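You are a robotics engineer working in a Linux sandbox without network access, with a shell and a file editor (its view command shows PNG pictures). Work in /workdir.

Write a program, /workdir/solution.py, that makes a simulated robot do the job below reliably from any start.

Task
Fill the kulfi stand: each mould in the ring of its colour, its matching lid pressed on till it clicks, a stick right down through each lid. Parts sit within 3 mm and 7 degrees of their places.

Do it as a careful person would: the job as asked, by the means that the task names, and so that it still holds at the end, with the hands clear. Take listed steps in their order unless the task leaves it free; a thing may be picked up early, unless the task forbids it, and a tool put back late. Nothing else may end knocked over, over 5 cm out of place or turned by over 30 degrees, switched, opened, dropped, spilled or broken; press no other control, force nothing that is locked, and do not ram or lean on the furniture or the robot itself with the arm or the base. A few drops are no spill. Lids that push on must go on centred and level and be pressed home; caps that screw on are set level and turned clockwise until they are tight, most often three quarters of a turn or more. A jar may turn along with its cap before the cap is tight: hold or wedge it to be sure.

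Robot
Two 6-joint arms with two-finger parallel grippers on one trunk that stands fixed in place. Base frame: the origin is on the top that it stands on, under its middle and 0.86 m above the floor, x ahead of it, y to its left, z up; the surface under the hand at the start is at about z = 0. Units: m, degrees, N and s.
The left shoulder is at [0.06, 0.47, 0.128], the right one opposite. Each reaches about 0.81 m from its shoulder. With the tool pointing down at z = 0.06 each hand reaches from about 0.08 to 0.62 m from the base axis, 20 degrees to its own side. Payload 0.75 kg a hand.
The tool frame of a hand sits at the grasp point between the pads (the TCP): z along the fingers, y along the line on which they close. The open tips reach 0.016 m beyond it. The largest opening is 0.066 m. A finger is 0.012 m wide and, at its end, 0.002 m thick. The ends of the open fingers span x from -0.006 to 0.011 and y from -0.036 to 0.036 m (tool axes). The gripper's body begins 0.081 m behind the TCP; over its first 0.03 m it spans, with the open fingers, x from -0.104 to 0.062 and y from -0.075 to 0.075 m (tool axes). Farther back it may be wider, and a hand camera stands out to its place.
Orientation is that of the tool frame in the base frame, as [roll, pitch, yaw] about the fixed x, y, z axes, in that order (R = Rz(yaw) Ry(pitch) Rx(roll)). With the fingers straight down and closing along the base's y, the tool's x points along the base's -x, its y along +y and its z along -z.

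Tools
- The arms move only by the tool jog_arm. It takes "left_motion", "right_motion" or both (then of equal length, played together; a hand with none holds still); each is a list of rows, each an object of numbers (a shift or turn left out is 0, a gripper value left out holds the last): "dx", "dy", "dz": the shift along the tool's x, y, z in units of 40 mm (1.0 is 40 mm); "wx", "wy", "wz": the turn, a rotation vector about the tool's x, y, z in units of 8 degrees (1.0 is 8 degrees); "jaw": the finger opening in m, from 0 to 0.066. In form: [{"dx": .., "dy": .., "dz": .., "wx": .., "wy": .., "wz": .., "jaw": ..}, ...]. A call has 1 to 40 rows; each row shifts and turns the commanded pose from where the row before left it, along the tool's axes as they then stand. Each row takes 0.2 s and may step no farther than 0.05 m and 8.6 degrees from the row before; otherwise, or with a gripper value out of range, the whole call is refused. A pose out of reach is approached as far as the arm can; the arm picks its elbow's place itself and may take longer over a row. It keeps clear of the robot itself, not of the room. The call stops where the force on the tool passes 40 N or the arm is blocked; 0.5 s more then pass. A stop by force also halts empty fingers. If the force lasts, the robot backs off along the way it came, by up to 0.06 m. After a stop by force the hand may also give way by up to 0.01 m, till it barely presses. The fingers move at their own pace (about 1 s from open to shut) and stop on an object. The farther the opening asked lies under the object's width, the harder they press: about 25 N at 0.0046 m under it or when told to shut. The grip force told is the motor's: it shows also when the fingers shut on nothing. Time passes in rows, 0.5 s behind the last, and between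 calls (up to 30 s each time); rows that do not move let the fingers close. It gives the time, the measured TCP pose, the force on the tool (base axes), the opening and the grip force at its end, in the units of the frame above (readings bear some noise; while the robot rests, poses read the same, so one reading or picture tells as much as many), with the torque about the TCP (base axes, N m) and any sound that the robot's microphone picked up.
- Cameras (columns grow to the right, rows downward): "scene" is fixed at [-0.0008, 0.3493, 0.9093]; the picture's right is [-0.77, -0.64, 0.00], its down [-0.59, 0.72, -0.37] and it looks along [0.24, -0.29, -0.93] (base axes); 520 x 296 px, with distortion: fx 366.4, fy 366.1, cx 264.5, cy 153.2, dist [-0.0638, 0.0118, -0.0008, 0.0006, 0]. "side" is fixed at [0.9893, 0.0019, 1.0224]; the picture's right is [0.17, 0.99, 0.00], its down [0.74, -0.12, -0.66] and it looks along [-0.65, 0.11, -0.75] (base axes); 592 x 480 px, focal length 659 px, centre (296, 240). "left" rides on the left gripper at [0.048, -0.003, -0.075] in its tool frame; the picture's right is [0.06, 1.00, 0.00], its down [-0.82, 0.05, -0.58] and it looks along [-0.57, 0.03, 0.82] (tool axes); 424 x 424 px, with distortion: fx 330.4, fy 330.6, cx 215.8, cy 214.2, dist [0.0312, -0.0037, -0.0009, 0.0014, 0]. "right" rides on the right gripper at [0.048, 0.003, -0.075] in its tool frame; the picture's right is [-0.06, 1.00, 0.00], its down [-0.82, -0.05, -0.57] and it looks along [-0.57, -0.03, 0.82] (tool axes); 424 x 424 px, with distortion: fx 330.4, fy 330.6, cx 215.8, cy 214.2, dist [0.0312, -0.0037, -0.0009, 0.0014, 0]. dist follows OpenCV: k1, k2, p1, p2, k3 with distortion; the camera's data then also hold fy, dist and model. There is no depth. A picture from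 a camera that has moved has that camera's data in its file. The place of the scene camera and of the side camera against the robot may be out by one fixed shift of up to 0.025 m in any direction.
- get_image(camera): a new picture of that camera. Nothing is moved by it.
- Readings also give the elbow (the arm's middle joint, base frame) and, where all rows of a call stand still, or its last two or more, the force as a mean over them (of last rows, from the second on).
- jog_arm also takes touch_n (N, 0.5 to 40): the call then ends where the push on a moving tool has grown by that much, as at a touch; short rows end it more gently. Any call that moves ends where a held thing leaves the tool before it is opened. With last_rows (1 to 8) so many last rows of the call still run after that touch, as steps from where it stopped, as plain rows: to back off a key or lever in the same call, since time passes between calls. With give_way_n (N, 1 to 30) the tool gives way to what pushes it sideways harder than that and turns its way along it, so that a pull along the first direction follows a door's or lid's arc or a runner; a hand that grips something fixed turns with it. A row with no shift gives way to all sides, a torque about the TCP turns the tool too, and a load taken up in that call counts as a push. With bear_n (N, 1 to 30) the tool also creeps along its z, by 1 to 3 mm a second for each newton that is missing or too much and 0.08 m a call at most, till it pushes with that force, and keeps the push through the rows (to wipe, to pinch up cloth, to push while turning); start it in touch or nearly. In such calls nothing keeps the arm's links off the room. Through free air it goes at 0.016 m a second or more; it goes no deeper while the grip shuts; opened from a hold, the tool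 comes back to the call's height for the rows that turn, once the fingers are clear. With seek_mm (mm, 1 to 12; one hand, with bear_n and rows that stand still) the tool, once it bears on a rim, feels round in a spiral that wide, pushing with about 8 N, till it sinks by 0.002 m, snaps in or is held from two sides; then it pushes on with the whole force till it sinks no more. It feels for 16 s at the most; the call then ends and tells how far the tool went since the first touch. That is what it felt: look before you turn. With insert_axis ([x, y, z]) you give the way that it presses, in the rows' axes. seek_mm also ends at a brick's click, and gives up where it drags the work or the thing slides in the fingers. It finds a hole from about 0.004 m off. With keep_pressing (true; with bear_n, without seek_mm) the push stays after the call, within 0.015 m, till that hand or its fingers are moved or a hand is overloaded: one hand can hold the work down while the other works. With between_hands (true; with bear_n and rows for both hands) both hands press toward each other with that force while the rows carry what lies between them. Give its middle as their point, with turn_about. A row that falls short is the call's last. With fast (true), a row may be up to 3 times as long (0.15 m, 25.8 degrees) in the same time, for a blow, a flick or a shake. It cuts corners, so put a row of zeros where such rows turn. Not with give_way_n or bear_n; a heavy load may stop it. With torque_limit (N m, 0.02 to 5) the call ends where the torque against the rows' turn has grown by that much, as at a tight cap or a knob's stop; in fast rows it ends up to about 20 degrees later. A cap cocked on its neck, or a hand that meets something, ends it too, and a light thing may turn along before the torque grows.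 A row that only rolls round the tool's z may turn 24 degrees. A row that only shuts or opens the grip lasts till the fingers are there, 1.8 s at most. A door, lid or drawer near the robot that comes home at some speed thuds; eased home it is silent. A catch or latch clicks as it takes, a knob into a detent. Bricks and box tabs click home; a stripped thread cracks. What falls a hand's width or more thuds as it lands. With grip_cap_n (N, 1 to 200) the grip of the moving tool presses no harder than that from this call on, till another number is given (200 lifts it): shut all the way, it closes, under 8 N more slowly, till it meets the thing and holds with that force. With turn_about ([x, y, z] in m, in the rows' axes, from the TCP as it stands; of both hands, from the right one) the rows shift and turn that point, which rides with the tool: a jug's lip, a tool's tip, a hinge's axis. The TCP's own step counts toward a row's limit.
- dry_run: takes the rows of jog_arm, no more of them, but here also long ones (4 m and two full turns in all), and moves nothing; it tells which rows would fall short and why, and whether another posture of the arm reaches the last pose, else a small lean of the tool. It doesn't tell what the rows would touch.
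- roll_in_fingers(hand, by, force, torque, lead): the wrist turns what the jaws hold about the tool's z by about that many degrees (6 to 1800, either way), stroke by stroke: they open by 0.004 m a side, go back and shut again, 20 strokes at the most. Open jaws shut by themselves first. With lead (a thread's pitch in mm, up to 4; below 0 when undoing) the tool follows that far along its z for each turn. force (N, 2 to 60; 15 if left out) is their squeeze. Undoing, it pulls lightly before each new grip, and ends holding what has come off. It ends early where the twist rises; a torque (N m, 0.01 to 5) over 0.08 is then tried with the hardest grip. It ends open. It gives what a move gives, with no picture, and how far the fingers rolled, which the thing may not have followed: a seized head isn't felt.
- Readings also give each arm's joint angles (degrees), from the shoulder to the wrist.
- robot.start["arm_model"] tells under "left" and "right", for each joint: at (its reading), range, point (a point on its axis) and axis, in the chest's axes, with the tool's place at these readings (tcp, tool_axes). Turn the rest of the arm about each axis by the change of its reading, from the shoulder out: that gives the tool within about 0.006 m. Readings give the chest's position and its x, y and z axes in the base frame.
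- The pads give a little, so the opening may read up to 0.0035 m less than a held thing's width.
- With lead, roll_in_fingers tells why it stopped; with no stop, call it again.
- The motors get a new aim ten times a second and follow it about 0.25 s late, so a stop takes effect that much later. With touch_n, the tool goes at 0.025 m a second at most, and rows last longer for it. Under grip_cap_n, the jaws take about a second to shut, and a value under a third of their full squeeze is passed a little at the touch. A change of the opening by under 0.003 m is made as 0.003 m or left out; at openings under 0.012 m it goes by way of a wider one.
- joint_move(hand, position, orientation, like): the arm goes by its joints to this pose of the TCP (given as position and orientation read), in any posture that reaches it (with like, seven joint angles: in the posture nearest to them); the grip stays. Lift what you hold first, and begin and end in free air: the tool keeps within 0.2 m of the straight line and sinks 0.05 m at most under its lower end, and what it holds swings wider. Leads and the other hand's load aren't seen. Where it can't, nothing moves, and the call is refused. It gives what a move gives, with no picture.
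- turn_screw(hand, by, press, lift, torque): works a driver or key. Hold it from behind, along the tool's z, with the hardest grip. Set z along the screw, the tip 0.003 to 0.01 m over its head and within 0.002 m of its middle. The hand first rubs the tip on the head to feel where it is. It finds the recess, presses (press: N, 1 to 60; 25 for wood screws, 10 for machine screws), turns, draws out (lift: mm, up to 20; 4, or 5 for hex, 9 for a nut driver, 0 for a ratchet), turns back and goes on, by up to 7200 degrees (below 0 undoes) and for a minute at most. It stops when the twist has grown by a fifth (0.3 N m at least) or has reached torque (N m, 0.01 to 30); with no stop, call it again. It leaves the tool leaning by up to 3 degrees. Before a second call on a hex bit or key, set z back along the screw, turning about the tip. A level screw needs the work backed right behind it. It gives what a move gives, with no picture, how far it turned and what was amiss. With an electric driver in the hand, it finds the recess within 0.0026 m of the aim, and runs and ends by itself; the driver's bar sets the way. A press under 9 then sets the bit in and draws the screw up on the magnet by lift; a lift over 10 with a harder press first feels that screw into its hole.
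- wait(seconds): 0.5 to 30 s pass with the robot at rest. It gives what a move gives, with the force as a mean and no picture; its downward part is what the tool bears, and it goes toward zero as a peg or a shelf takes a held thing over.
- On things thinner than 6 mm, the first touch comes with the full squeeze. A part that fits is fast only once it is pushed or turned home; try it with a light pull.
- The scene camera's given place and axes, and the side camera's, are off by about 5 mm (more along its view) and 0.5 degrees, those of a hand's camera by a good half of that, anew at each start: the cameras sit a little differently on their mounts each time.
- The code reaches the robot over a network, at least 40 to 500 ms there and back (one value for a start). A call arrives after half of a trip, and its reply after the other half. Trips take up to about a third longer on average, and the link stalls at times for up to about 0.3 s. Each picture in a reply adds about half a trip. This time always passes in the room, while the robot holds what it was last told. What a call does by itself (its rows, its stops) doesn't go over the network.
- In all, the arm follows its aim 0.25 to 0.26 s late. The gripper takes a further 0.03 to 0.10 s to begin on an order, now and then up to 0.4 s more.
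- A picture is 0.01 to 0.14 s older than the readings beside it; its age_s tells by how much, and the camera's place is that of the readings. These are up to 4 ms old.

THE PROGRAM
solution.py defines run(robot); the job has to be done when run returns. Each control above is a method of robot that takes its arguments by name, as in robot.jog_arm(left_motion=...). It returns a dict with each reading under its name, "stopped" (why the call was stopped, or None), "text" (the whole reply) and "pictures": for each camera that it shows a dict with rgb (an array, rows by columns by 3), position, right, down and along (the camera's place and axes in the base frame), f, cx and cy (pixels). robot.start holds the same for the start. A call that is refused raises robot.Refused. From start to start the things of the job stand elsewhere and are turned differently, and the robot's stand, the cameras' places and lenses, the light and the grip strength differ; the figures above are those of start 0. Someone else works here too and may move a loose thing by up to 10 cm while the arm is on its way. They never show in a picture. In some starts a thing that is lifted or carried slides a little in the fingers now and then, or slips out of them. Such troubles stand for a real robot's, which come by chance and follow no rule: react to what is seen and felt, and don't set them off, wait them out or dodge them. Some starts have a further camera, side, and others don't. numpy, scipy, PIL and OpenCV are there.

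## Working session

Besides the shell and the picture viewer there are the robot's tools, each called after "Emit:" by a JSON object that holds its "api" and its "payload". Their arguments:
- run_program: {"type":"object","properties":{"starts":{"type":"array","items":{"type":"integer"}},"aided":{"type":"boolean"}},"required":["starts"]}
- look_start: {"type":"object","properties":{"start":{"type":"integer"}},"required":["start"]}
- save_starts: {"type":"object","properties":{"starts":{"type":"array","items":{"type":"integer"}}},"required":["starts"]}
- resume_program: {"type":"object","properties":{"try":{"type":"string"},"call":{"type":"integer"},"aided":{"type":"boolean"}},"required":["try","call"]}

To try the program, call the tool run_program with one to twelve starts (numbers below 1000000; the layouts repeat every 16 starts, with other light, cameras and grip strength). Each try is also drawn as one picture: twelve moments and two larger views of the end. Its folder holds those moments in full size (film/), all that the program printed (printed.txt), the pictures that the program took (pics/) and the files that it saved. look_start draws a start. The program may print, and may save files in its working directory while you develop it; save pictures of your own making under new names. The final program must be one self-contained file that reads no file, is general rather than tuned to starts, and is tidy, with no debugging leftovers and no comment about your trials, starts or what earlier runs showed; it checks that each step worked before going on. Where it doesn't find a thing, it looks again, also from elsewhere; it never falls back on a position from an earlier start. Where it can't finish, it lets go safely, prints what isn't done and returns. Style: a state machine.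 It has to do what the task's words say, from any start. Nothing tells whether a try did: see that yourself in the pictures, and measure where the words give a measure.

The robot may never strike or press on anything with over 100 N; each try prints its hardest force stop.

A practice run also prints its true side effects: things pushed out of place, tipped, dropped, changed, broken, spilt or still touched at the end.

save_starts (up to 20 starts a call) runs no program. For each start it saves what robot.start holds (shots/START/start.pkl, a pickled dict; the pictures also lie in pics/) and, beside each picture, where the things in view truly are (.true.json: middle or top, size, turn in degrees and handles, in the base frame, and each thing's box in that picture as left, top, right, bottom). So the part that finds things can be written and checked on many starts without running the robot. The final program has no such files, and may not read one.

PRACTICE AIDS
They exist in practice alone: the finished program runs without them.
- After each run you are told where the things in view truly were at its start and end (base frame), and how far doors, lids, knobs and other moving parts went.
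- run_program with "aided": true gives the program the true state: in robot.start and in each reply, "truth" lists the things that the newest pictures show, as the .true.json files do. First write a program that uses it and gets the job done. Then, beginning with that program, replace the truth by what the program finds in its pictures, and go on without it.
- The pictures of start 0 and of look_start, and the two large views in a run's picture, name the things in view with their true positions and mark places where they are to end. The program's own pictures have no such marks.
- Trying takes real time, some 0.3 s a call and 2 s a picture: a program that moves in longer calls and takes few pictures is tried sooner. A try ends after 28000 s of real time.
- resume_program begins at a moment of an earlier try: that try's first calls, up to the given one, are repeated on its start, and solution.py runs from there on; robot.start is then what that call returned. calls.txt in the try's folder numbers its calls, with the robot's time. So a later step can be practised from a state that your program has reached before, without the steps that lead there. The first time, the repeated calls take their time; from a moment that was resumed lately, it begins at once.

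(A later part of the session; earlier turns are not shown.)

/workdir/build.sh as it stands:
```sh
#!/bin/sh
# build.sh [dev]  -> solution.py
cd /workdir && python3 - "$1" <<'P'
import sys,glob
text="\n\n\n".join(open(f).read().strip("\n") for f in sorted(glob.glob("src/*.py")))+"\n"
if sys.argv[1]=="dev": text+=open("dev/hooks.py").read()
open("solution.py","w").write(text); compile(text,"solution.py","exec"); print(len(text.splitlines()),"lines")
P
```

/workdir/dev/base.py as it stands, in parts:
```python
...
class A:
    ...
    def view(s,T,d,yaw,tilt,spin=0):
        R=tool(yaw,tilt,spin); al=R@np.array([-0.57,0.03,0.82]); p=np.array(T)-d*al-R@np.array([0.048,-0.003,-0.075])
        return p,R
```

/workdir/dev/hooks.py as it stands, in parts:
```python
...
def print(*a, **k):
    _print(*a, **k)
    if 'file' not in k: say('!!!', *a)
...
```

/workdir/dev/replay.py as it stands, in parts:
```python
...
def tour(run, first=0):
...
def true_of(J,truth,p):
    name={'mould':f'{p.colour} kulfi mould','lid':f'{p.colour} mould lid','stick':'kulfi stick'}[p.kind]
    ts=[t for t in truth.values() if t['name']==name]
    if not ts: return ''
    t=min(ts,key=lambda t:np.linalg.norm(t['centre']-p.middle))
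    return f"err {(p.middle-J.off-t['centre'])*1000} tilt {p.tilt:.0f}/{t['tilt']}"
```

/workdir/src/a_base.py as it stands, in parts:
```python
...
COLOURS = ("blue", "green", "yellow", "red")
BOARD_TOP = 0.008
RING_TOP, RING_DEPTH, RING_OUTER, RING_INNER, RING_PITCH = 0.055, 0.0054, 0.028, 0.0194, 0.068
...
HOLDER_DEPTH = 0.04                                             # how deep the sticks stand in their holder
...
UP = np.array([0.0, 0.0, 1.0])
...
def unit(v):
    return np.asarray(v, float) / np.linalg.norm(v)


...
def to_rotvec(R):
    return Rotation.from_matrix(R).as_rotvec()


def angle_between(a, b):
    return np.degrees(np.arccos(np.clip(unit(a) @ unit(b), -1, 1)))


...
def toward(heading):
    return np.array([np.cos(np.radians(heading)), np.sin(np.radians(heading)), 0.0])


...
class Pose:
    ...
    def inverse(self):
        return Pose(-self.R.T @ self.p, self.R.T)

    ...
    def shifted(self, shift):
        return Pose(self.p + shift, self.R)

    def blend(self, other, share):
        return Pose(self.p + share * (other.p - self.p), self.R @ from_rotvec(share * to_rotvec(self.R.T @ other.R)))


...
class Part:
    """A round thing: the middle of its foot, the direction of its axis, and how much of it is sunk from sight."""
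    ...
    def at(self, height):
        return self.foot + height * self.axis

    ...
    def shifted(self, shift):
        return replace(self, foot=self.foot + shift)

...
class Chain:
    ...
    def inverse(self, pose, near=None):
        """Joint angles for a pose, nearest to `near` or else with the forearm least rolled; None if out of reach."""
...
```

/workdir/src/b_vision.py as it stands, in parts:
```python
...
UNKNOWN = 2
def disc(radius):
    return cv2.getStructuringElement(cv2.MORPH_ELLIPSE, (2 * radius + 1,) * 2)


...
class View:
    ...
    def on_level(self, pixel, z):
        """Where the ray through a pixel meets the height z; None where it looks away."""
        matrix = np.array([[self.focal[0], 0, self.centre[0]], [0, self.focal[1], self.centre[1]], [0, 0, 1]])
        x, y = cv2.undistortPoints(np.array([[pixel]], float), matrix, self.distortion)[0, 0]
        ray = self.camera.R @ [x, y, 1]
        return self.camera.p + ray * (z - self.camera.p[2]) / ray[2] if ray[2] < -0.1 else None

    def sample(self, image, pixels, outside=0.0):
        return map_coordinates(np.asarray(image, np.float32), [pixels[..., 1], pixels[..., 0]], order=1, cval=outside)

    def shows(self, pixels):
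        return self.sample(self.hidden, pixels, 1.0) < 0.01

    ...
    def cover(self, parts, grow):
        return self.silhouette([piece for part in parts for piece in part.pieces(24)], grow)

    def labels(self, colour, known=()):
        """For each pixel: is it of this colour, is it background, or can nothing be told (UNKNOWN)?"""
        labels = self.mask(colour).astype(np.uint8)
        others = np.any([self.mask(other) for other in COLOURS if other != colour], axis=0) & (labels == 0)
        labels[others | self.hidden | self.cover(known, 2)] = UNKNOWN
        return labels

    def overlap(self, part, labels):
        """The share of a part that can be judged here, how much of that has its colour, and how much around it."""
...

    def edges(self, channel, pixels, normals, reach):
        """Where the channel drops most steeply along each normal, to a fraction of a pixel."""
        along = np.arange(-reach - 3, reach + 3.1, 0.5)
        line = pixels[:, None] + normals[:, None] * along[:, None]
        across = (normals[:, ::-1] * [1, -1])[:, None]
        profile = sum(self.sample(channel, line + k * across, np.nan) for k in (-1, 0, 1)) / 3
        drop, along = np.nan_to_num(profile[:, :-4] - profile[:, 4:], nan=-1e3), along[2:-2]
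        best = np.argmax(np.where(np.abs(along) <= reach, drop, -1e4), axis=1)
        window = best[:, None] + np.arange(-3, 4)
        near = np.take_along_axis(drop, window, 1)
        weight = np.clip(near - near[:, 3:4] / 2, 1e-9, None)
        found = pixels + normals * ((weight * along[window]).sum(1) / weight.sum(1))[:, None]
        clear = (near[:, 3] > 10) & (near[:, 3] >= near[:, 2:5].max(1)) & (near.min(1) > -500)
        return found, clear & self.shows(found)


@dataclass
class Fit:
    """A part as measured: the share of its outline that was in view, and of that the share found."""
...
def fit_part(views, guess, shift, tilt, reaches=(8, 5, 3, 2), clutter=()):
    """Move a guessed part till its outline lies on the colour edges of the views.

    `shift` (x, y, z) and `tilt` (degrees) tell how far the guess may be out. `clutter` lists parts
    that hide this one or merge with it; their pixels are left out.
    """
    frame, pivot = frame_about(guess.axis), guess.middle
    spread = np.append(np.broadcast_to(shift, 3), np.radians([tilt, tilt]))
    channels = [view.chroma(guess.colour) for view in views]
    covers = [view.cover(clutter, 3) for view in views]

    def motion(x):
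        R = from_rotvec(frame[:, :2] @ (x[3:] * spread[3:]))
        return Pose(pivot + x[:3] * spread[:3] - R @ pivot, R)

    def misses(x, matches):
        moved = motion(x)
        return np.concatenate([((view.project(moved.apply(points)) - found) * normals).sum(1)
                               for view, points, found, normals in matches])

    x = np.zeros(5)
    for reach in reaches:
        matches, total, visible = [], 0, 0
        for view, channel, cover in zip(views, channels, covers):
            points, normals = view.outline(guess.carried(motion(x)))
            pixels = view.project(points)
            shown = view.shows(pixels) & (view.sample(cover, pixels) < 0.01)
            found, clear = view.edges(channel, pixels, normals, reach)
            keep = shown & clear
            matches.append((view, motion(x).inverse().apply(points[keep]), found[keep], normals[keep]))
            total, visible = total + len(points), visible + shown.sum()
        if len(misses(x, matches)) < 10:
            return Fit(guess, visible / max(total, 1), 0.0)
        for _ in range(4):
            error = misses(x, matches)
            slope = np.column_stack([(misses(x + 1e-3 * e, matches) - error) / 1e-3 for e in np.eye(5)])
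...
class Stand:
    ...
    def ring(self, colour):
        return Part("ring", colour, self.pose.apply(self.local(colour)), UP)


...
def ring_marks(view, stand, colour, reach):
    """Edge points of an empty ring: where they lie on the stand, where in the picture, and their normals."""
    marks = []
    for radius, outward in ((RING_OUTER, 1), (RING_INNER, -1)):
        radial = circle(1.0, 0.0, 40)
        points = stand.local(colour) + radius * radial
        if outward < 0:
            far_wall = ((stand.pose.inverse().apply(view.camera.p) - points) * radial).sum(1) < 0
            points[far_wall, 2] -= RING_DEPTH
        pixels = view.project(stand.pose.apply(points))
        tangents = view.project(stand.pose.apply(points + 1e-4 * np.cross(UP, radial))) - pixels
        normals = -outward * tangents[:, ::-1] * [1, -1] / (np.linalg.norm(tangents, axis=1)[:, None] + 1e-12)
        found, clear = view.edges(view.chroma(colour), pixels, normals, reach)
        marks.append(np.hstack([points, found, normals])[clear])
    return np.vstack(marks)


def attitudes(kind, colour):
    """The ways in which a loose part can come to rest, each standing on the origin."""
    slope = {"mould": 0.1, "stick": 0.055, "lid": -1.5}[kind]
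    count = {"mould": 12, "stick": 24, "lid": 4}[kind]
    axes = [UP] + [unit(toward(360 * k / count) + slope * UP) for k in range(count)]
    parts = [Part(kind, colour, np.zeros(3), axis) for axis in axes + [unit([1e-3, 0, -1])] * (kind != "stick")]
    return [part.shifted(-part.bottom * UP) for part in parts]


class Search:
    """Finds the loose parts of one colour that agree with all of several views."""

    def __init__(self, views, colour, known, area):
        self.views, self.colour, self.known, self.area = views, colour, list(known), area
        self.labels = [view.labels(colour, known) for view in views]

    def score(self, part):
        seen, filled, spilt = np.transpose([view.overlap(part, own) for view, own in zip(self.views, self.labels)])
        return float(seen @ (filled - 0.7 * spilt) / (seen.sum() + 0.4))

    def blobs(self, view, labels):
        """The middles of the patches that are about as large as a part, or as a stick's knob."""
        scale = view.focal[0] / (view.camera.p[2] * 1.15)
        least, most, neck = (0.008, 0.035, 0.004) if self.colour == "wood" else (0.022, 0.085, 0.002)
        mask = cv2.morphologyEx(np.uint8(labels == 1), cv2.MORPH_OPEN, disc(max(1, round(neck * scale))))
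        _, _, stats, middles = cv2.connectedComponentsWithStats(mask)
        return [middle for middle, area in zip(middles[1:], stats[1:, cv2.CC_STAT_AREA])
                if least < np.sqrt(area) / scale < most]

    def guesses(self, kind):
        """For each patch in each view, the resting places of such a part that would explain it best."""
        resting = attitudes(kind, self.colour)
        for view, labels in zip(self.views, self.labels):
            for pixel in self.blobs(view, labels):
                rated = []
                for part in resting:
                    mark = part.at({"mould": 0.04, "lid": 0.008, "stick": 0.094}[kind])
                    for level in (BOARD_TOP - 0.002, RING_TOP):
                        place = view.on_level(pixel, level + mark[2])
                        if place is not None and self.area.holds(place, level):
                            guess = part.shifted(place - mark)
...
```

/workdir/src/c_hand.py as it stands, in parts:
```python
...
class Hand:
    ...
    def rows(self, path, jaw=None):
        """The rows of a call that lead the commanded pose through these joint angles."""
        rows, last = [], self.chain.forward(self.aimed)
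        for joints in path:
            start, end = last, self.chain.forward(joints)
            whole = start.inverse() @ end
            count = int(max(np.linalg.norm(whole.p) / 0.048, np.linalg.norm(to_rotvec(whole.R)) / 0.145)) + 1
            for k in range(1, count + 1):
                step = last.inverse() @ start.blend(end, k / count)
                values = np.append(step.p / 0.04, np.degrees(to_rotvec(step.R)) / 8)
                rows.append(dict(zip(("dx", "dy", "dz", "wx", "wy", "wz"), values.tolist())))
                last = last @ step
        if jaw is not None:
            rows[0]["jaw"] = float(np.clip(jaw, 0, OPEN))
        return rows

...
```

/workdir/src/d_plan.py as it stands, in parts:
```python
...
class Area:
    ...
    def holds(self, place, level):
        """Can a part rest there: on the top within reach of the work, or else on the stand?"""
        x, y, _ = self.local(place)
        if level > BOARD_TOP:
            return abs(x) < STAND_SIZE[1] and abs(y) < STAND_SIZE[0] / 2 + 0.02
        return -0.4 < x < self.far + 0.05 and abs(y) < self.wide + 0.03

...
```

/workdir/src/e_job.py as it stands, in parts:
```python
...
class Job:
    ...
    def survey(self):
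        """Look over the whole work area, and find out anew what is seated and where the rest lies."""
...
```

View /tmp/m.png

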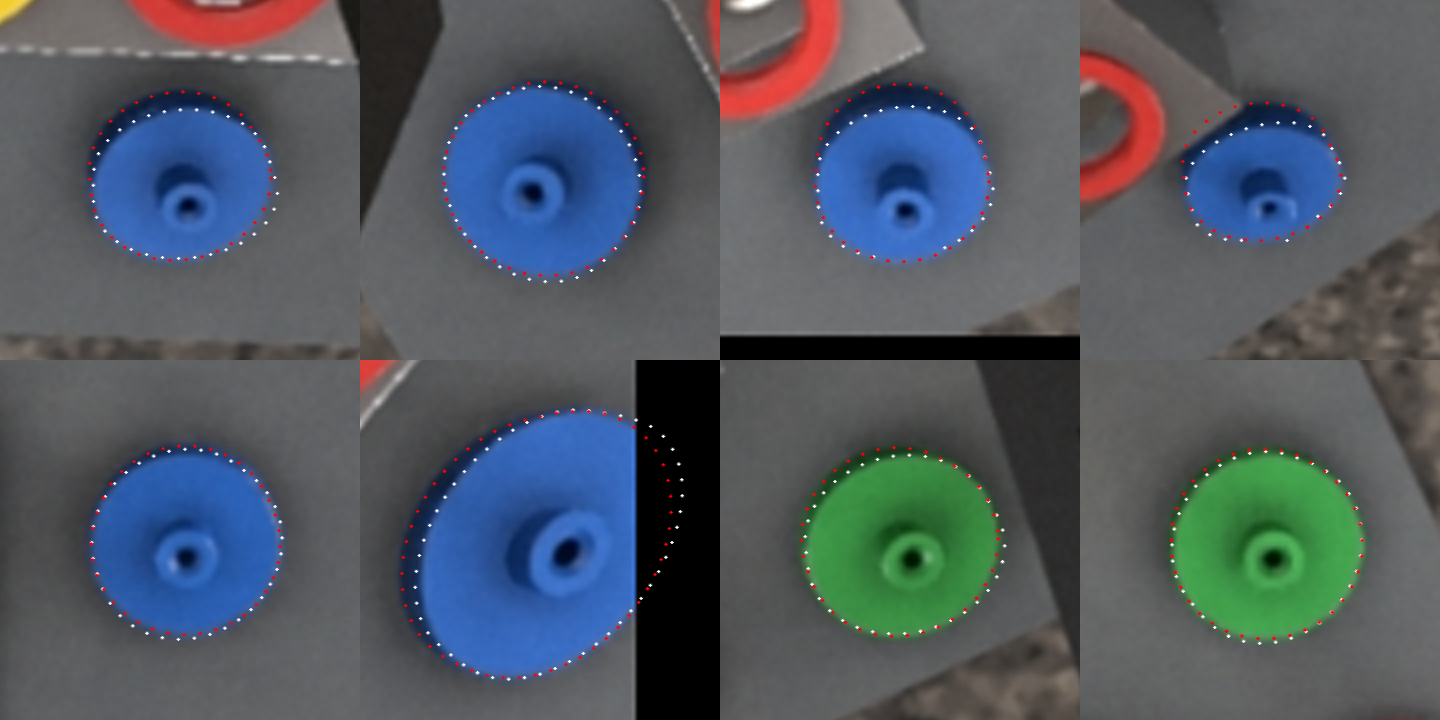

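```bash
cd /workdir && python3 - <<'P'
s=open('src/b_vision.py').read()
a=s.index('    def edges(self, channel'); b=s.index('@dataclass\nclass Fit')
s=s[:a]+'''    def edges(self, colour, pixels, normals, reach):
        """Where a colour ends along each normal, to a fraction of a pixel, whether it is lit or shaded."""
        chroma, across = self.chroma(colour), (normals[:, ::-1] * [1, -1])[:, None]

        def profile(channel, start, along):
            line = start[:, None] + normals[:, None] * along[:, None]
            return sum(self.sample(channel, line + k * across, np.nan) for k in (-1, 0, 1)) / 3

        along = np.arange(-reach - 1.5, reach + 1.6, 0.5)
        purity = profile(np.minimum(chroma / (self.rgb.max(2) + PK), PCAP), pixels, along)
        drop = np.nan_to_num(purity[:, :-4] - purity[:, 4:], nan=-1.0)
        best = np.argmax(drop[:, 1:-1], axis=1) + 1
        near = np.take_along_axis(drop, best[:, None] + np.arange(-1, 2), 1)
        found = pixels + normals * along[best + 2, None]
        clear = (near[:, 1] > PMIN) & (near[:, 1] >= near.max(1))
        for _ in range(2):
            step = np.nan_to_num(profile(chroma, found, np.linspace(-PW, PW, 9)))
            share = np.clip((step - step[:, -1:]) / np.maximum(step[:, :1] - step[:, -1:], 1.0), 0, 1)
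            found = found + normals * (PW / 4 * (share.sum(1) - 4.5))[:, None]
        return found, clear & (step[:, 0] - step[:, -1] > 6) & self.shows(found + 2 * normals) & self.shows(found - 2 * normals)


PK, PCAP, PMIN, PW = 25, 1.0, 0.06, 1.5


'''+s[b:]
s=s.replace("    channels = [view.chroma(guess.colour) for view in views]\n","")
s=s.replace("for view, channel, cover in zip(views, channels, covers):","for view, cover in zip(views, covers):")
s=s.replace("view.edges(channel, pixels, normals, reach)","view.edges(guess.colour, pixels, normals, reach)")
s=s.replace("view.edges(view.chroma(colour), pixels, normals, reach)","view.edges(colour, pixels, normals, reach)")
open('src/b_vision.py','w').write(s)
P
cat > /tmp/t3.py <<'P'
import sys; sys.path.insert(0,'/workdir/dev')
import exp, replay
from replay import *
for par in [(25,1,.06,1.5),(25,1,.06,2),(25,.4,.06,1.5),(10,.4,.06,1.5),(60,1,.05,1.5),(25,.4,.06,1.0)]:
    exp.PK,exp.PCAP,exp.PMIN,exp.PW=par
    J,views,truth,log=tour('009_start12')
    print(par,'cal %.3f'%J.calibration.error,J.stand.centre*1000,'z %.1f'%(J.hand.errors[12]*1e3))
    out=[]
    for kind,nm,h in(('lid','mould lid',.0115),('mould','kulfi mould',.0375)):
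      for colour in COLOURS:
        t=truth[f'{colour} {nm}']; P=Part(kind,colour,np.array(t['centre'])+J.off-[0,0,h],UP)
        f=fit_part(views,P.shifted([.003,.002,-.002]),(0.008,0.008,0.004),12,(10,7,4,3,2),[J.stand.ring(colour)])
        out.append('%.1f/%.1f/%.2f'%(f.part.foot[2]*1e3,f.part.tilt,f.quality))
    print('   ',*out)
P
python3 /tmp/t3.py
```

```text
(25, 1, 0.06, 1.5) cal 0.619 [315.64 197.74  55.  ] z 2.3
    8.5/1.2/0.97 9.5/1.9/0.98 9.0/3.0/0.94 9.2/2.1/1.00 10.4/0.6/0.96 10.3/0.5/1.00 10.3/1.3/0.86 10.3/0.6/0.99
(25, 1, 0.06, 2) cal 0.393 [315.77 197.77  55.  ] z 2.2
    8.4/1.0/0.98 9.4/1.6/0.97 8.3/1.6/0.97 9.1/0.6/1.00 10.2/0.5/0.99 10.3/0.5/0.99 10.1/0.8/0.93 10.1/0.5/0.99
(25, 0.4, 0.06, 1.5) cal 0.718 [315.56 197.69  55.  ] z 2.2
    8.6/1.7/0.97 9.4/1.8/0.98 9.5/3.9/0.93 9.4/4.8/0.88 10.3/0.6/0.95 10.2/0.5/1.00 10.1/1.2/0.86 10.6/0.6/0.98
(10, 0.4, 0.06, 1.5) cal 0.797 [315.54 197.69  55.  ] z 2.2
    8.5/2.7/0.97 9.3/2.5/0.98 9.9/4.7/0.93 9.5/5.4/0.83 10.4/0.8/0.94 10.3/0.5/1.00 10.1/1.3/0.82 10.7/0.7/0.96
(60, 1, 0.05, 1.5) cal 0.531 [315.7  197.75  55.  ] z 2.4
    8.4/1.2/0.97 9.5/1.4/0.97 8.5/2.3/0.96 9.1/1.8/1.00 10.3/0.5/0.97 10.2/0.5/1.00 10.2/1.0/0.89 10.3/0.5/0.99
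(25, 0.4, 0.06, 1.0) cal 1.057 [315.34 197.67  55.  ] z 2.2
    8.6/2.1/0.95 9.5/2.1/0.98 10.5/5.7/0.89 9.7/6.7/0.76 10.6/0.9/0.87 10.1/0.6/0.97 10.4/1.7/0.78 11.0/0.8/0.87
```

```bash
cd /workdir && python3 - <<'P'
s=open('src/b_vision.py').read()
a=s.index('    def edges(self, colour'); b=s.index('@dataclass\nclass Fit')
s=s[:a]+'''    def edges(self, colour, pixels, normals, reach):
        """Where a colour ends along each normal, to a fraction of a pixel, whether it is lit or shaded."""
        along = np.arange(-reach - 5, reach + 5.1, 0.5)
        line = pixels[:, None] + normals[:, None] * along[:, None]
        across = (normals[:, ::-1] * [1, -1])[:, None]

        def drops(channel):
            profile = sum(self.sample(channel, line + k * across, np.nan) for k in (-1, 0, 1)) / 3
            return np.nan_to_num(profile[:, :-4] - profile[:, 4:], nan=-1e3)

        chroma, along = self.chroma(colour), along[2:-2]
        purity, drop = drops(chroma / (self.rgb.max(2) + PK)), drops(chroma)
        rough = np.argmax(np.where(np.abs(along) <= reach, purity, -1e4), axis=1)
        best = np.argmax(np.where(np.abs(along - along[rough, None] + PO) <= PW, drop, -1e4), axis=1)
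        window = np.clip(best[:, None] + np.arange(-3, 4), 0, len(along) - 1)
        near = np.take_along_axis(drop, window, 1)
        weight = np.clip(near - near[:, 3:4] / 2, 1e-9, None)
        found = pixels + normals * ((weight * along[window]).sum(1) / weight.sum(1))[:, None]
        clear = (near[:, 3] > 7) & (near[:, 3] >= near[:, 2:5].max(1)) & (near.min(1) > -500)
        return found, clear & self.shows(found)


PK, PO, PW = 25, 0.5, 1.5


'''+s[b:]
open('src/b_vision.py','w').write(s)
P
sed -i 's/^for par in .*/for par in [(25,.5,1.5),(25,.5,1),(25,1,1.5),(60,.5,1.5),(10,1,1.5),(25,1,2)]:/; s/exp.PK,exp.PCAP,exp.PMIN,exp.PW=par/exp.PK,exp.PO,exp.PW=par/' /tmp/t3.py; python3 /tmp/t3.py
```

```text
(25, 0.5, 1.5) cal 0.154 [315.86 197.9   55.  ] z 2.1
    8.3/0.9/0.83 9.3/1.3/0.87 7.7/0.6/0.90 8.9/1.3/0.92 9.8/0.3/0.99 10.2/0.4/1.00 9.9/0.5/0.97 9.9/0.4/1.00
(25, 0.5, 1) cal 0.154 [315.82 197.86  55.  ] z 2.2
    8.2/0.8/0.83 9.3/1.1/0.89 7.8/0.5/0.87 8.8/1.2/0.92 9.8/0.3/0.99 10.2/0.4/1.00 9.9/0.5/0.97 9.9/0.4/1.00
(25, 1, 1.5) cal 0.154 [315.87 197.9   55.  ] z 2.1
    8.2/0.9/0.82 9.3/1.4/0.85 7.7/0.6/0.90 8.9/1.3/0.92 9.8/0.3/0.99 10.2/0.4/1.00 9.9/0.5/0.98 9.8/0.4/1.00
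(60, 0.5, 1.5) cal 0.154 [315.87 197.9   55.  ] z 2.1
    8.3/0.9/0.82 9.3/1.4/0.87 7.7/0.6/0.90 8.9/1.3/0.92 9.8/0.3/0.99 10.2/0.4/1.00 9.9/0.5/0.97 9.8/0.4/1.00
(10, 1, 1.5) cal 0.154 [315.87 197.9   55.  ] z 2.1
    8.3/0.9/0.82 9.3/1.4/0.85 7.7/0.6/0.91 8.9/1.3/0.92 9.8/0.3/0.99 10.2/0.4/1.00 9.9/0.5/0.98 9.8/0.4/1.00
(25, 1, 2) cal 0.154 [315.87 197.9   55.  ] z 2.1
    8.3/0.8/0.79 9.3/1.4/0.84 7.6/0.6/0.88 8.9/1.2/0.91 9.8/0.3/0.99 10.2/0.4/1.00 9.9/0.5/0.98 9.8/0.4/1.00
```

```bash
cd /workdir && python3 - <<'P'
s=open('src/b_vision.py').read()
s=s.replace("\n\nPK, PO, PW = 25, 0.5, 1.5\n","")
s=s.replace("+ PK)","+ 25)").replace("+ PO) <= PW","+ 0.5) <= 1")
s=s.replace('''        labels[others | self.hidden | self.cover(known, 2)] = UNKNOWN
''','''        dark = (self.hsv[..., 2] < 0.13) & (labels == 0)
        labels[others | dark | self.hidden | self.cover(known, 2)] = UNKNOWN
''')
a=s.index('def attitudes(')
s=s[:a]+'''def attitudes(kind, colour):
    """The ways in which a loose part can come to rest, each standing on the origin."""
    slope, count = {"mould": (0.1, 12), "stick": (0.055, 24), "lid": (0.0, 0)}[kind]
    axes = [UP] + [unit(toward(360 * k / count) + slope * UP) for k in range(count)]
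    parts = [Part(kind, colour, np.zeros(3), axis) for axis in axes]
    return [part.shifted(-part.bottom * UP) for part in parts]


class Search:
    """Finds the loose parts of one colour that agree with all of several views."""

    def __init__(self, views, colour, known, area):
        self.views, self.colour, self.known, self.area = views, colour, list(known), area
        self.labels = [view.labels(colour, known) for view in views]

    def score(self, part):
        seen, filled, spilt = np.transpose([view.overlap(part, own) for view, own in zip(self.views, self.labels)])
        return float(seen @ (filled - 0.7 * spilt) / (seen.sum() + 0.4))

    def blobs(self, view, labels):
        """The middles of the patches that are about as large as a part, or as a stick's knob."""
        scale = view.focal[0] / (view.camera.p[2] * 1.15)
        least, most, neck = (0.008, 0.035, 0.004) if self.colour == "wood" else (0.022, 0.085, 0.001)
        mask = cv2.morphologyEx(np.uint8(labels == 1), cv2.MORPH_OPEN, disc(max(1, round(neck * scale))))
        for contour in cv2.findContours(mask, cv2.RETR_EXTERNAL, cv2.CHAIN_APPROX_SIMPLE)[0]:
            moments = cv2.moments(cv2.convexHull(contour))
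            if least < np.sqrt(moments["m00"]) / scale < most:
                yield np.array([moments["m10"], moments["m01"]]) / moments["m00"]

    def guesses(self, kind):
        """For each patch in each view, the resting places of such a part that would explain it best."""
        resting = attitudes(kind, self.colour)
        for view, labels in zip(self.views, self.labels):
            for pixel in self.blobs(view, labels):
                rated = []
                for part in resting:
                    mark = part.at({"mould": 0.042, "lid": 0.008, "stick": 0.094}[kind])
                    for level in (BOARD_TOP - 0.002, RING_TOP):
                        place = view.on_level(pixel, level + mark[2])
                        if place is not None and self.area.holds(place, level):
                            guess = part.shifted(place - mark)
                            guess.sunk = HOLDER_DEPTH * (kind == "stick" and part.tilt < 1)
                            seen, filled, spilt = view.overlap(guess, labels)
                            rated.append((np.sqrt(seen) * (filled - spilt) + (part.tilt < 1), guess))
                yield from (guess for _, guess in sorted(rated, key=lambda pair: -pair[0])[:3])

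    def find(self, kinds):
        """The best match among these kinds of part, which is then set aside; None if nothing matches."""
        best, best_merit = None, 0.0
        for kind in kinds:
            tried = []
            for guess in sorted(self.guesses(kind), key=self.score, reverse=True):
                if any(np.linalg.norm(guess.middle - other.middle) < 0.008 and angle_between(guess.axis, other.axis) < 10
                       for other in tried):
                    continue
                tried.append(guess)
                upright = kind == "stick" and guess.tilt < 1
                fit = fit_part(self.views, guess, (0.008, 0.008, 0.001 if upright else 0.004), 0.7 if upright else 12,
                               (12, 8, 5, 3, 2), self.known)
                score = self.score(fit.part)
                if score > 0.4 and fit.quality > 0.5 and score + fit.quality > best_merit:
                    best, best_merit = fit.part, score + fit.quality
                if score + fit.quality > 1.6 or len(tried) == 6:
                    break
        if best is not None:
            self.known.append(best)
            for view, labels in zip(self.views, self.labels):
                labels[view.cover([best], 3)] = UNKNOWN
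        return best
'''
open('src/b_vision.py','w').write(s)
P
cat > dev/t_survey.py <<'P'
import sys; sys.path.insert(0,'/workdir/dev')
import exp
from replay import *
for run in sys.argv[1:]:
    J,views,truth,log=tour(run); t=time.time()
    it=iter(views); J.look_at=lambda *a: next(it); J.calibration.add=lambda v: True
    J.survey(); print(run,'cal %.2f'%J.calibration.error,'found',len(J.loose),'cpu %.1f'%(time.time()-t))
    for p in J.loose:
        S=Search(views,p.colour,[q for q in J.loose if q is not p and q.colour==p.colour]+([J.stand.ring(p.colour)] if p.colour in COLOURS else []),J.area)
        f=fit_part(views,p,1e-5,1e-3,(2,),S.known)
        print('  %-13s'%p.name,true_of(J,truth,p),'score %.2f q %.2f'%(S.score(p),f.quality))
P
python3 dev/t_survey.py 009_start12
```

```text
009_start12 cal 0.15 found 12 cpu 21.5
  blue mould    err [0.41 0.77 1.35] tilt 0/0 score 0.92 q 0.99
  blue lid      err [ 0.54 -0.72 -0.25] tilt 1/0 score 0.93 q 0.84
  green mould   err [-1.24  1.31  1.66] tilt 0/0 score 0.76 q 1.00
  green lid     err [1.24 0.29 0.78] tilt 1/0 score 0.88 q 0.88
  yellow lid    err [-0.91 -1.02 -0.76] tilt 1/0 score 0.90 q 0.88
  yellow mould  err [0.84 0.69 1.39] tilt 1/0 score 0.80 q 0.97
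  red mould     err [-0.46  1.08  1.37] tilt 0/0 score 0.87 q 1.00
  red lid       err [ 1.33 -0.31  0.31] tilt 1/0 score 0.89 q 0.92
  stick         err [-0.32 -2.63 -1.61] tilt 0/1 score 0.66 q 0.67
  stick         err [-0.75 -0.99 -1.34] tilt 0/1 score 0.65 q 0.67
  stick         err [-0.97  0.8  -0.5 ] tilt 0/1 score 0.64 q 0.62
  stick         err [-0.96  0.4  -0.76] tilt 0/1 score 0.64 q 0.61
```

```bash
cd /workdir && ./build.sh dev
```

```text
1473 lines
```

Emit:
{"api": "run_program", "payload": {"starts": [12], "aided": true}}

```text
start 12: the program crashed; ended at 641 s after 282 calls; force stops 0; side effects: none; picture: runs/010_start12/film.png
truly, at the start (base frame, m): red kulfi mould middle [0.208, 0.129, 0.046], turned -111.0 degrees; kulfi stick middle [0.236, -0.024, 0.062], turned -90.0 degrees; yellow kulfi mould middle [0.192, 0.347, 0.046], turned 50.0 degrees; kulfi stick middle [0.296, -0.024, 0.062], turned -90.0 degrees; green kulfi mould middle [0.179, 0.015, 0.046], turned -108.0 degrees; kulfi stick middle [0.356, -0.024, 0.062], turned -90.0 degrees; blue kulfi mould middle [0.22, 0.245, 0.046], turned -90.0 degrees; kulfi stick middle [0.416, -0.025, 0.062], turned -90.0 degrees; red mould lid middle [0.355, 0.415, 0.02], turned -90.0 degrees; yellow mould lid middle [0.456, 0.095, 0.02], turned 115.0 degrees; green mould lid middle [0.265, 0.415, 0.02], turned -90.0 degrees; blue mould lid middle [0.41, 0.309, 0.02], turned 93.0 degrees; rolling pin middle [0.35, 0.535, 0.019], turned -90.0 degrees; coconut scraper crank middle [0.46, -0.177, 0.11], turned to 0.0 degrees (shut 0.0, open 360.0); grey parts board middle [0.325, 0.2, 0.024], turned -90.0 degrees; kulfi stand middle [0.32, 0.2, 0.032], turned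 -90.0 degrees
truly, at the end (base frame, m): red kulfi mould middle [0.321, 0.302, 0.055], turned -70.0 degrees; kulfi stick middle [0.236, -0.024, 0.062], turned -90.0 degrees; yellow kulfi mould middle [0.321, 0.233, 0.055], turned 45.0 degrees; kulfi stick middle [0.296, -0.024, 0.062], turned -90.0 degrees; green kulfi mould middle [0.321, 0.166, 0.055], turned -100.0 degrees; kulfi stick middle [0.356, -0.024, 0.062], turned -90.0 degrees; blue kulfi mould middle [0.321, 0.098, 0.055], turned -88.0 degrees; kulfi stick middle [0.416, -0.025, 0.062], turned -90.0 degrees; red mould lid middle [0.321, 0.302, 0.095], turned -105.0 degrees; yellow mould lid middle [0.321, 0.233, 0.095], turned -151.0 degrees; green mould lid middle [0.321, 0.166, 0.095], turned -112.0 degrees; blue mould lid middle [0.41, 0.309, 0.02], turned 93.0 degrees; kulfi stand middle [0.32, 0.2, 0.032], turned -90.0 degrees; grey parts board middle [0.325, 0.2, 0.024], turned -90.0 degrees; spice box lid middle [0.3, -0.53, 0.072], turned -90.0 degrees; round spice box middle [0.3, -0.53, 0.028], turned -90.0 degrees
truly, parts that move: coconut scraper crank turns from 0 (shut) to 360 (open) degrees: 0 at the start, 0 to 0 on the way, 0 at the end; lime press lever turns from 0 (shut) to 100 (open) degrees: 100 at the start, 100 to 100 on the way, 100 at the end; coffee mill crank turns from 0 (shut) to 360 (open) degrees: 0 at the start, 0 to 0 on the way, 0 at the end
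Traceback (most recent call last):
  File "solution.py", line 1471, in run
    try: JOB.run()
         ~~~~~~~^^
  File "solution.py", line 1072, in run
    state = handlers[state]()
  File "solution.py", line 1456, in g
    r = f(self)
  File "solution.py", line 1227, in approach
    self.travel(backed_off(self.grip), OPEN)
    ~~~~~~~~~~~^^^^^^^^^^^^^^^^^^^^^^^^^^^^^
  File "solution.py", line 1118, in travel
    self.hand.glide(self.planner().route(pose, self.hand.gap if jaw is None else jaw, self.held), jaw)
    ~~~~~~~~~~~~~~~^^^^^^^^^^^^^^^^^^^^^^^^^^^^^^^^^^^^^^^^^^^^^^^^^^^^^^^^^^^^^^^^^^^^^^^^^^^^^^^^^^^
  File "solution.py", line 693, in glide
    self.follow(led, jaw)
    ~~~~~~~~~~~^^^^^^^^^^
  File "solution.py", line 1429, in g
    r = f(self, *a, **k); after(self, r, *a, **k); return r
  File "solution.py", line 667, in follow
    rows = self.rows(path, jaw)
  File "solution.py", line 658, in rows
    values = np.append(step.p / 0.04, np.degrees(to_rotvec(step.R)) / 8)
                                                 ~~~~~~~~~^^^^^^^^
  File "solution.py", line 72, in to_rotvec
    return Rotation.from_matrix(R).as_rotvec()
           ~~~~~~~~~~~~~~~~~~~~^^^
  File "scipy/spatial/transform/_rotation.pyx", line 1143, in scipy.spatial.transform._rotation.Rotation.from_matrix
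ValueError: Non-positive determinant (left-handed or null coordinate frame) in rotation matrix 0: [[ 5.7e+17 -7.2e+16  2.9e+17]
 [-7.3e+16  9.1e+15 -3.6e+16]
 [ 2.9e+17 -3.6e+16  1.4e+17]].
```

```bash
cd /workdir && python3 - <<'P'
s=open('src/c_hand.py').read()
old='''                step = last.inverse() @ start.blend(end, k / count)
                values = np.append(step.p / 0.04, np.degrees(to_rotvec(step.R)) / 8)
                rows.append(dict(zip(("dx", "dy", "dz", "wx", "wy", "wz"), values.tolist())))
                last = last @ step
'''
new='''                pose = start.blend(end, k / count)
                step, last = last.inverse() @ pose, pose
                values = np.append(step.p / 0.04, np.degrees(to_rotvec(step.R)) / 8)
                rows.append(dict(zip(("dx", "dy", "dz", "wx", "wy", "wz"), values.tolist())))
'''
if old in s: s=s.replace(old,new); open('src/c_hand.py','w').write(s); print('fixed')
else: print('already', 'step, last =' in s)
P
sed -n '33,400p' runs/010_start12/log.txt | grep -v ' mv ' | cut -c1-200 | head -150
```

```text
fixed
 19   51   seated [] cpu 25.1
 19   51 APPROACH ('mould', 'red') 1
 21   78     still True [100.   98.6   2. ]
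 21   78     fit red mould mid [203.5 127.9  47. ] ax [ 0.4 -0.3 57.3] moved [-0.   0.2 -0.2] seen 1.00 q 1.00 | err [-0.7  1.2  1. ] tilt 1/0
 21   78 TAKE ('mould', 'red') 1
 23   80     still True [100.   98.7   0. ]
 25   84     centred: miss [ 1.1  0.6 -0.1]
 27   88 CARRY ('mould', 'red') 1
 29   92     fit red mould mid [264.1 330.2 126.9] ax [ 0.6  0.8 57.3] moved [ 0.7 -0.4 -0.1] seen 0.63 q 1.00 | err [0.9 0.5 0.9] tilt 1/1
 29   92     fit red mould mid [264.1 330.2 126.9] ax [ 0.6  0.8 57.3] moved [ 0.7 -0.4 -0.1] seen 0.63 q 1.00 | err [0.9 0.5 0.9] tilt 1/1
 29   92 SET_DOWN ('mould', 'red') 1
 32   97     fit red mould mid [315.7 298.2  96.1] ax [-0.5  0.5 57.3] moved [ 0.5 -0.3 -0.3] seen 0.29 q 0.98 | err [ 1.6 -0.5  0.1] tilt 1/1
 32   97     fit red mould mid [316.6 297.9  95.7] ax [-2.1  0.7 57.3] moved [ 1.4 -0.5 -0.7] seen 0.29 q 0.98 | err [ 2.5 -0.7 -0.3] tilt 2/1
 33   99     centred: miss [-1.  -0.4 40.6]
 35  102     lowered: left -0.3 point [318.4 299.   47.7]
 36  104     lowered: left 0.2 point [317.6 299.7  17.7]
 38  108 CHECK ('mould', 'red') 1
 40  111     fit red mould mid [317.6 299.7  55.4] ax [-0.   0.4 57.3] moved [0.8 0.  0.4] seen 0.51 q 1.00 | err [0.5 0.  0.4] tilt 0/0
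 40  111 APPROACH ('mould', 'yellow') 1
 42  114     still True [89.9 84.9  7. ]
 42  114     fit yellow mould mid [189.  346.   47.2] ax [ 0.5 -0.2 57.3] moved [ 0.1  0.6 -0.1] seen 1.00 q 0.96 | err [0.9 1.3 1.2] tilt 1/0
 42  114 TAKE ('mould', 'yellow') 1
 44  116     still True [89.1 88.3  1.5]
 45  119     centred: miss [-0.8  0.1  0.4]
 47  123 CARRY ('mould', 'yellow') 1
 49  128     fit yellow mould mid [316.8 232.5 115.8] ax [ 0.4 -0.1 57.3] moved [ 0.6 -0.3 -0.5] seen 0.32 q 1.00 | err [ 0.7 -0.1 -0.2] tilt 0/0
 49  128     fit yellow mould mid [317.4 231.9 115.6] ax [-1.   1.1 57.3] moved [ 1.2 -0.9 -0.7] seen 0.31 q 1.00 | err [ 1.3 -0.7 -0.4] tilt 2/0
 49  128 SET_DOWN ('mould', 'yellow') 1
 52  132     fit yellow mould mid [316.7 232.   97. ] ax [-0.3  0.1 57.3] moved [ 0.2 -0.3 -0.2] seen 0.28 q 1.00 | err [ 0.6 -0.7  0. ] tilt 0/0
 52  132     fit yellow mould mid [317.1 231.8  97. ] ax [-1.6  0.6 57.3] moved [ 0.7 -0.5 -0.2] seen 0.29 q 1.00 | err [ 1.  -0.9  0. ] tilt 2/0
 52  132     centred: miss [-0.   0.7 42.2]
 53  134     lowered: left -0.3 point [316.9 232.3  47.7]
 54  137     lowered: left 0.2 point [316.7 232.2  17.7]
 56  140 CHECK ('mould', 'yellow') 1
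 58  143     fit yellow mould mid [316.9 232.3  55.2] ax [ 0.2  0.8 57.3] moved [0.5 0.7 0.2] seen 0.50 q 0.99 | err [-0.2 -0.4  0.2] tilt 1/0
 58  143 APPROACH ('mould', 'green') 1
 60  148     still True [89.9 98.   6.2]
 60  148     fit green mould mid [173.7  14.   47.3] ax [ 0.4 -0.3 57.3] moved [0.4 0.4 0.4] seen 1.00 q 0.99 | err [-1.4  1.3  1.3] tilt 1/0
 60  148 TAKE ('mould', 'green') 1
 62  151     still True [88.9 96.2  0.8]
 65  156     centred: miss [-0.2  0.5 -1.3]
 67  160 CARRY ('mould', 'green') 1
 69  164     fit green mould mid [316.1 166.3 117. ] ax [ 0.8  0.5 57.3] moved [ 0.5 -0.5 -0.6] seen 0.32 q 1.00 | err [-0.  -0.3  0. ] tilt 1/1
 69  164     fit green mould mid [316.6 165.7 116.9] ax [-0.5  1.8 57.3] moved [ 1.  -1.1 -0.8] seen 0.32 q 1.00 | err [ 0.5 -0.9 -0.1] tilt 2/1
 69  164 SET_DOWN ('mould', 'green') 1
 72  167     fit green mould mid [314.6 162.   98.1] ax [ 0.1  1.2 57.3] moved [ 0.1 -0.4 -0.2] seen 0.29 q 1.00 | err [-0.5 -0.6  0.1] tilt 1/1
 72  167     fit green mould mid [314.3 161.5  98. ] ax [ 1.   2.4 57.2] moved [-0.2 -1.  -0.3] seen 0.30 q 0.98 | err [-0.8 -1.2 -0. ] tilt 3/1
 75  172     centred: miss [ 0.1 -0.5 42.1]
 76  174     lowered: left 0.3 point [316.  164.2  48.3]
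 77  176     lowered: left 0.3 point [316.6 164.7  17.8]
 79  180 CHECK ('mould', 'green') 1
 81  182     fit green mould mid [316.9 163.7  55.2] ax [-0.1  0.3 57.3] moved [1.  0.1 0.2] seen 0.51 q 1.00 | err [-0.2  0.1  0.2] tilt 0/0
 81  182 APPROACH ('mould', 'blue') 1
 83  186     still True [94.  99.7  9.1]
 83  186     fit blue mould mid [216.3 243.7  47.1] ax [ 0.5 -0.3 57.3] moved [-0.2  0.4  0.1] seen 1.00 q 1.00 | err [0.2 1.  1.1] tilt 1/0
 83  186 TAKE ('mould', 'blue') 1
 85  188     still True [94.2 99.6  4.6]
 87  192     centred: miss [-1.2 -0.4 -0.1]
 89  196 CARRY ('mould', 'blue') 1
 91  201     fit blue mould mid [314.7  94.2 117.4] ax [ 0.3  0.  57.3] moved [ 0.8 -0.4 -0.3] seen 0.33 q 0.98 | err [-0.4 -0.4  0.4] tilt 0/1
 91  201     fit blue mould mid [315.1  93.9 117.3] ax [-0.7  0.5 57.3] moved [ 1.2 -0.7 -0.5] seen 0.33 q 1.00 | err [-0.  -0.7  0.3] tilt 1/1
 91  201 SET_DOWN ('mould', 'blue') 1
 94  205     fit blue mould mid [315.1  95.4  96.3] ax [-0.6  0.6 57.3] moved [ 0.2 -0.4 -0.2] seen 0.29 q 1.00 | err [-0.  -0.2  0.3] tilt 1/1
 94  205     fit blue mould mid [315.6  94.7  96. ] ax [-1.6  1.9 57.2] moved [ 0.7 -1.2 -0.6] seen 0.28 q 1.00 | err [ 0.5 -1.  -0. ] tilt 2/1
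 94  205     centred: miss [-0.5  0.1 41.6]
 96  208     lowered: left -0.6 point [315.3  95.3  47.4]
 97  211     lowered: left 0.4 point [315.5  94.7  17.9]
 99  214 CHECK ('mould', 'blue') 1
101  217     fit blue mould mid [315.8  95.5  55.2] ax [ 0.1  0.5 57.3] moved [ 0.5 -0.2  0.2] seen 0.51 q 1.00 | err [-0.3 -0.2  0.2] tilt 0/0
101  217 APPROACH ('lid', 'red') 1
103  223     still True [100.   99.5  15.4]
103  223     fit red lid mid [352.  412.3  20.4] ax [-0.3 -0.8 57.3] moved [-0.4 -0.1  0.2] seen 1.00 q 0.92 | err [ 0.9 -0.3  0.4] tilt 1/0
103  223 TAKE ('lid', 'red') 1
105  225     still True [100.   99.8   6.6]
107  229     centred: miss [-0.6 -0.2  0.8]
109  233 CARRY ('lid', 'red') 1
111  237     fit red lid mid [265.8 331.2 140.1] ax [ 3.7 -1.2 57.2] moved [ 0.1  0.2 -0.4] seen 0.54 q 1.00 | err [0.7 0.6 0.1] tilt 4/0
111  237     fit red lid mid [266.  331.2 140.1] ax [ 5.6 -1.9 57. ] moved [ 0.3  0.1 -0.3] seen 0.54 q 1.00 | err [0.9 0.5 0.1] tilt 6/0
111  237 SET_DOWN ('lid', 'red') 1
114  241     fit red lid mid [317.8 299.9 108.9] ax [-2.4  1.3 57.2] moved [ 0.2 -0.1  0.8] seen 0.28 q 1.00 | err [0.7 0.3 0.9] tilt 3/4
114  241     fit red lid mid [317.8 299.9 108.7] ax [-3.4  1.4 57.2] moved [ 0.2 -0.   0.5] seen 0.28 q 1.00 | err [0.7 0.3 0.7] tilt 4/4
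114  241     centred: miss [ 0.1  0.  12.8]
115  244     lowered: left -0.6 point [318.3 299.   86.3]
116  245     lowered: left 0.2 point [318.3 299.   85.1]
118  248 CHECK ('lid', 'red') 1
120  250     fit red lid mid [315.9 300.4  99.9] ax [ 2.3  0.  57.3] moved [-1.7  0.5 -1.5] seen 0.63 q 0.82 | err [-1.2  1.7  3.9] tilt 2/0
120  250 SURVEY ('lid', 'red') 1
138  294   loose blue lid mid [406.7 305.9  19.9] ax [-0.3 -0.2 57.3] | err [ 0.6 -0.7 -0.1] tilt 0/0
138  294   loose green lid mid [262.8 413.1  20.8] ax [ 1.1 -0.2 57.3] | err [1.7 0.4 0.8] tilt 1/0
138  294   loose yellow lid mid [451.3  91.8  19.4] ax [ 0.3 -0.2 57.3] | err [-0.9 -0.9 -0.6] tilt 0/0
138  294   loose stick mid [411.8 -28.9  60.6] ax [ 0.3  0.1 57.3] | err [-0.3 -1.6 -1.4] tilt 0/1
138  294   loose stick mid [291.2 -26.5  60.8] ax [ 0.3  0.1 57.3] | err [-0.9 -0.1 -1.2] tilt 0/1
138  294   loose stick mid [351.4 -26.9  60.7] ax [ 0.4  0.2 57.3] | err [-0.7 -0.6 -1.3] tilt 0/1
138  294   seated [('mould', 'red'), ('mould', 'yellow'), ('mould', 'green'), ('mould', 'blue'), ('lid', 'red')] cpu 16.6
138  294 PRESS ('lid', 'red') 2
142  319     centred: miss [-0.4  0.2  0.4]
143  321     lowered: left 2.0 point [318.3 298.9 107.7]
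147  326    # jog_arm {'heard': 'snap'}
149  329 CHECK ('lid', 'red') 2
151  331     fit red lid mid [317.6 299.5  95.4] ax [-0.1  0.8 57.3] moved [-0.  -0.4 -0. ] seen 0.61 q 1.00 | err [ 0.4 -0.1  0.4] tilt 1/0
151  331 APPROACH ('lid', 'yellow') 1
153  340     still True [99.3 99.9 13.1]
153  340     fit yellow lid mid [451.5  91.7  19.3] ax [ 0.3 -0.2 57.3] moved [ 0.2 -0.1 -0.1] seen 1.00 q 0.95 | err [-0.7 -0.9 -0.7] tilt 0/0
153  340 TAKE ('lid', 'yellow') 1
155  343     still True [99.2 99.9 15.8]
156  345     centred: miss [0.  1.  0.5]
158  349 CARRY ('lid', 'yellow') 1
160  356     fit yellow lid mid [286.9 286.3 141.7] ax [-0.3  0.3 57.3] moved [0.3 0.3 0.3] seen 0.42 q 1.00 | err [0.8 0.6 1.7] tilt 0/1
160  356     fit yellow lid mid [286.9 286.2 141.8] ax [-0.3  0.2 57.3] moved [0.3 0.3 0.4] seen 0.42 q 1.00 | err [0.8 0.6 1.8] tilt 0/1
160  356 SET_DOWN ('lid', 'yellow') 1
163  361     fit yellow lid mid [316.9 233.6 108.8] ax [-0.   0.3 57.3] moved [-0.1 -0.  -0. ] seen 0.51 q 0.97 | err [ 0.8 -0.   0.8] tilt 0/1
163  361     fit yellow lid mid [316.9 233.7 108.8] ax [ 0.4  0.7 57.3] moved [-0. -0. -0.] seen 0.51 q 0.97 | err [0.8 0.  0.8] tilt 1/1
167  367     centred: miss [ 0.2  0.3 10.7]
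171  372     lowered: left -0.7 point [319.1 230.4  86. ]
173  375     lowered: left 0.3 point [318.3 230.9  85. ]
175  379 CHECK ('lid', 'yellow') 1
177  383     fit yellow lid mid [316.3 234.2 100. ] ax [ 2.5 -0.1 57.2] moved [-0.7  1.4 -1.3] seen 0.63 q 0.84 | err [-0.8  2.6  4. ] tilt 2/0
177  383 SURVEY ('lid', 'yellow') 1
195  423   loose blue lid mid [406.8 305.9  19.8] ax [-0.8 -0.8 57.3] | err [ 0.7 -0.7 -0.2] tilt 1/0
195  423   loose green lid mid [262.5 413.   19.4] ax [-3.1  0.4 57.2] | err [ 1.4  0.4 -0.6] tilt 3/0
195  423   loose stick mid [351.1 -27.   60.5] ax [ 0.4 -0.  57.3] | err [-1.  -0.7 -1.5] tilt 0/1
195  423   loose stick mid [290.8 -27.4  60.4] ax [ 0.2 -0.1 57.3] | err [-1.3 -1.1 -1.6] tilt 0/1
195  423   loose stick mid [231.1 -25.7  61.2] ax [ 0.2 -0.1 57.3] | err [-1.   0.6 -0.8] tilt 0/1
195  423   loose stick mid [411.7 -29.2  60.3] ax [ 0.2  0.  57.3] | err [-0.4 -1.9 -1.7] tilt 0/1
195  423   seated [('mould', 'red'), ('mould', 'yellow'), ('mould', 'green'), ('mould', 'blue'), ('lid', 'red'), ('lid', 'yellow')] cpu 16.0
195  423 PRESS ('lid', 'yellow') 2
199  447     centred: miss [-0.5  0.2  3.3]
202  451     lowered: left 0.7 point [319.  229.4 107.2]
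204  454    # jog_arm {'heard': 'snap'}
206  457 CHECK ('lid', 'yellow') 2
208  459     fit yellow lid mid [314.7 234.1 100.1] ax [ 2.8  0.6 57.2] moved [-2.3  1.3 -1.1] seen 0.62 q 0.76 | err [-2.4  3.5  5.1] tilt 3/0
208  459 SURVEY ('lid', 'yellow') 2
226  501   loose blue lid mid [406.8 305.8  19.7] ax [-0.4 -0.4 57.3] | err [ 0.7 -0.8 -0.3] tilt 1/0
226  501   loose green lid mid [262.6 413.   20.6] ax [ 0.1 -0.9 57.3] | err [1.5 0.4 0.6] tilt 1/0
226  501   loose stick mid [412.  -29.8  60.4] ax [ 0.3  0.1 57.3] | err [-0.2 -2.4 -1.6] tilt 0/1
226  501   loose stick mid [231.  -26.   61.1] ax [ 0.3 -0.  57.3] | err [-1.1  0.4 -0.9] tilt 0/1
226  501   loose stick mid [291.3 -26.4  61. ] ax [ 0.3  0.  57.3] | err [-0.8 -0.  -1. ] tilt 0/1
226  501   seated [('mould', 'red'), ('mould', 'yellow'), ('mould', 'green'), ('mould', 'blue'), ('lid', 'red'), ('lid', 'yellow')] cpu 16.2
226  501 APPROACH ('lid', 'green') 1
228  523     still True [99.6 99.  10.7]
228  523     fit green lid mid [262.2 412.9  20.4] ax [ 0.1 -0.4 57.3] moved [-0.4 -0.1 -0.2] seen 1.00 q 0.86 | err [1.1 0.3 0.4] tilt 0/0
228  523 TAKE ('lid', 'green') 1
230  526     still True [99.5 99.8  5.9]
233  531     centred: miss [ 1.2 -1.1 -0. ]
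235  535 CARRY ('lid', 'green') 1
237  540     fit green lid mid [274.6 207.7 139.3] ax [ 2.7 -2.6 57.2] moved [ 0.   0.3 -0.3] seen 0.55 q 0.99 | err [0.5 0.1 0.3] tilt 4/0
237  540     fit green lid mid [274.8 207.6 139.4] ax [ 4.4 -3.9 57. ] moved [ 0.2  0.2 -0.2] seen 0.55 q 1.00 | err [ 0.6 -0.   0.4] tilt 6/0
237  540 SET_DOWN ('lid', 'green') 1
240  545     fit green lid mid [318.  164.4 108. ] ax [-1.9  1.5 57.3] moved [ 0.1 -0.   1. ] seen 0.28 q 0.98 | err [-0.1 -0.2  1. ] tilt 2/3
240  545     fit green lid mid [318.  164.4 107.9] ax [-2.7  1.6 57.2] moved [ 0.  -0.   0.8] seen 0.28 q 1.00 | err [-0.1 -0.2  0.9] tilt 3/3
```

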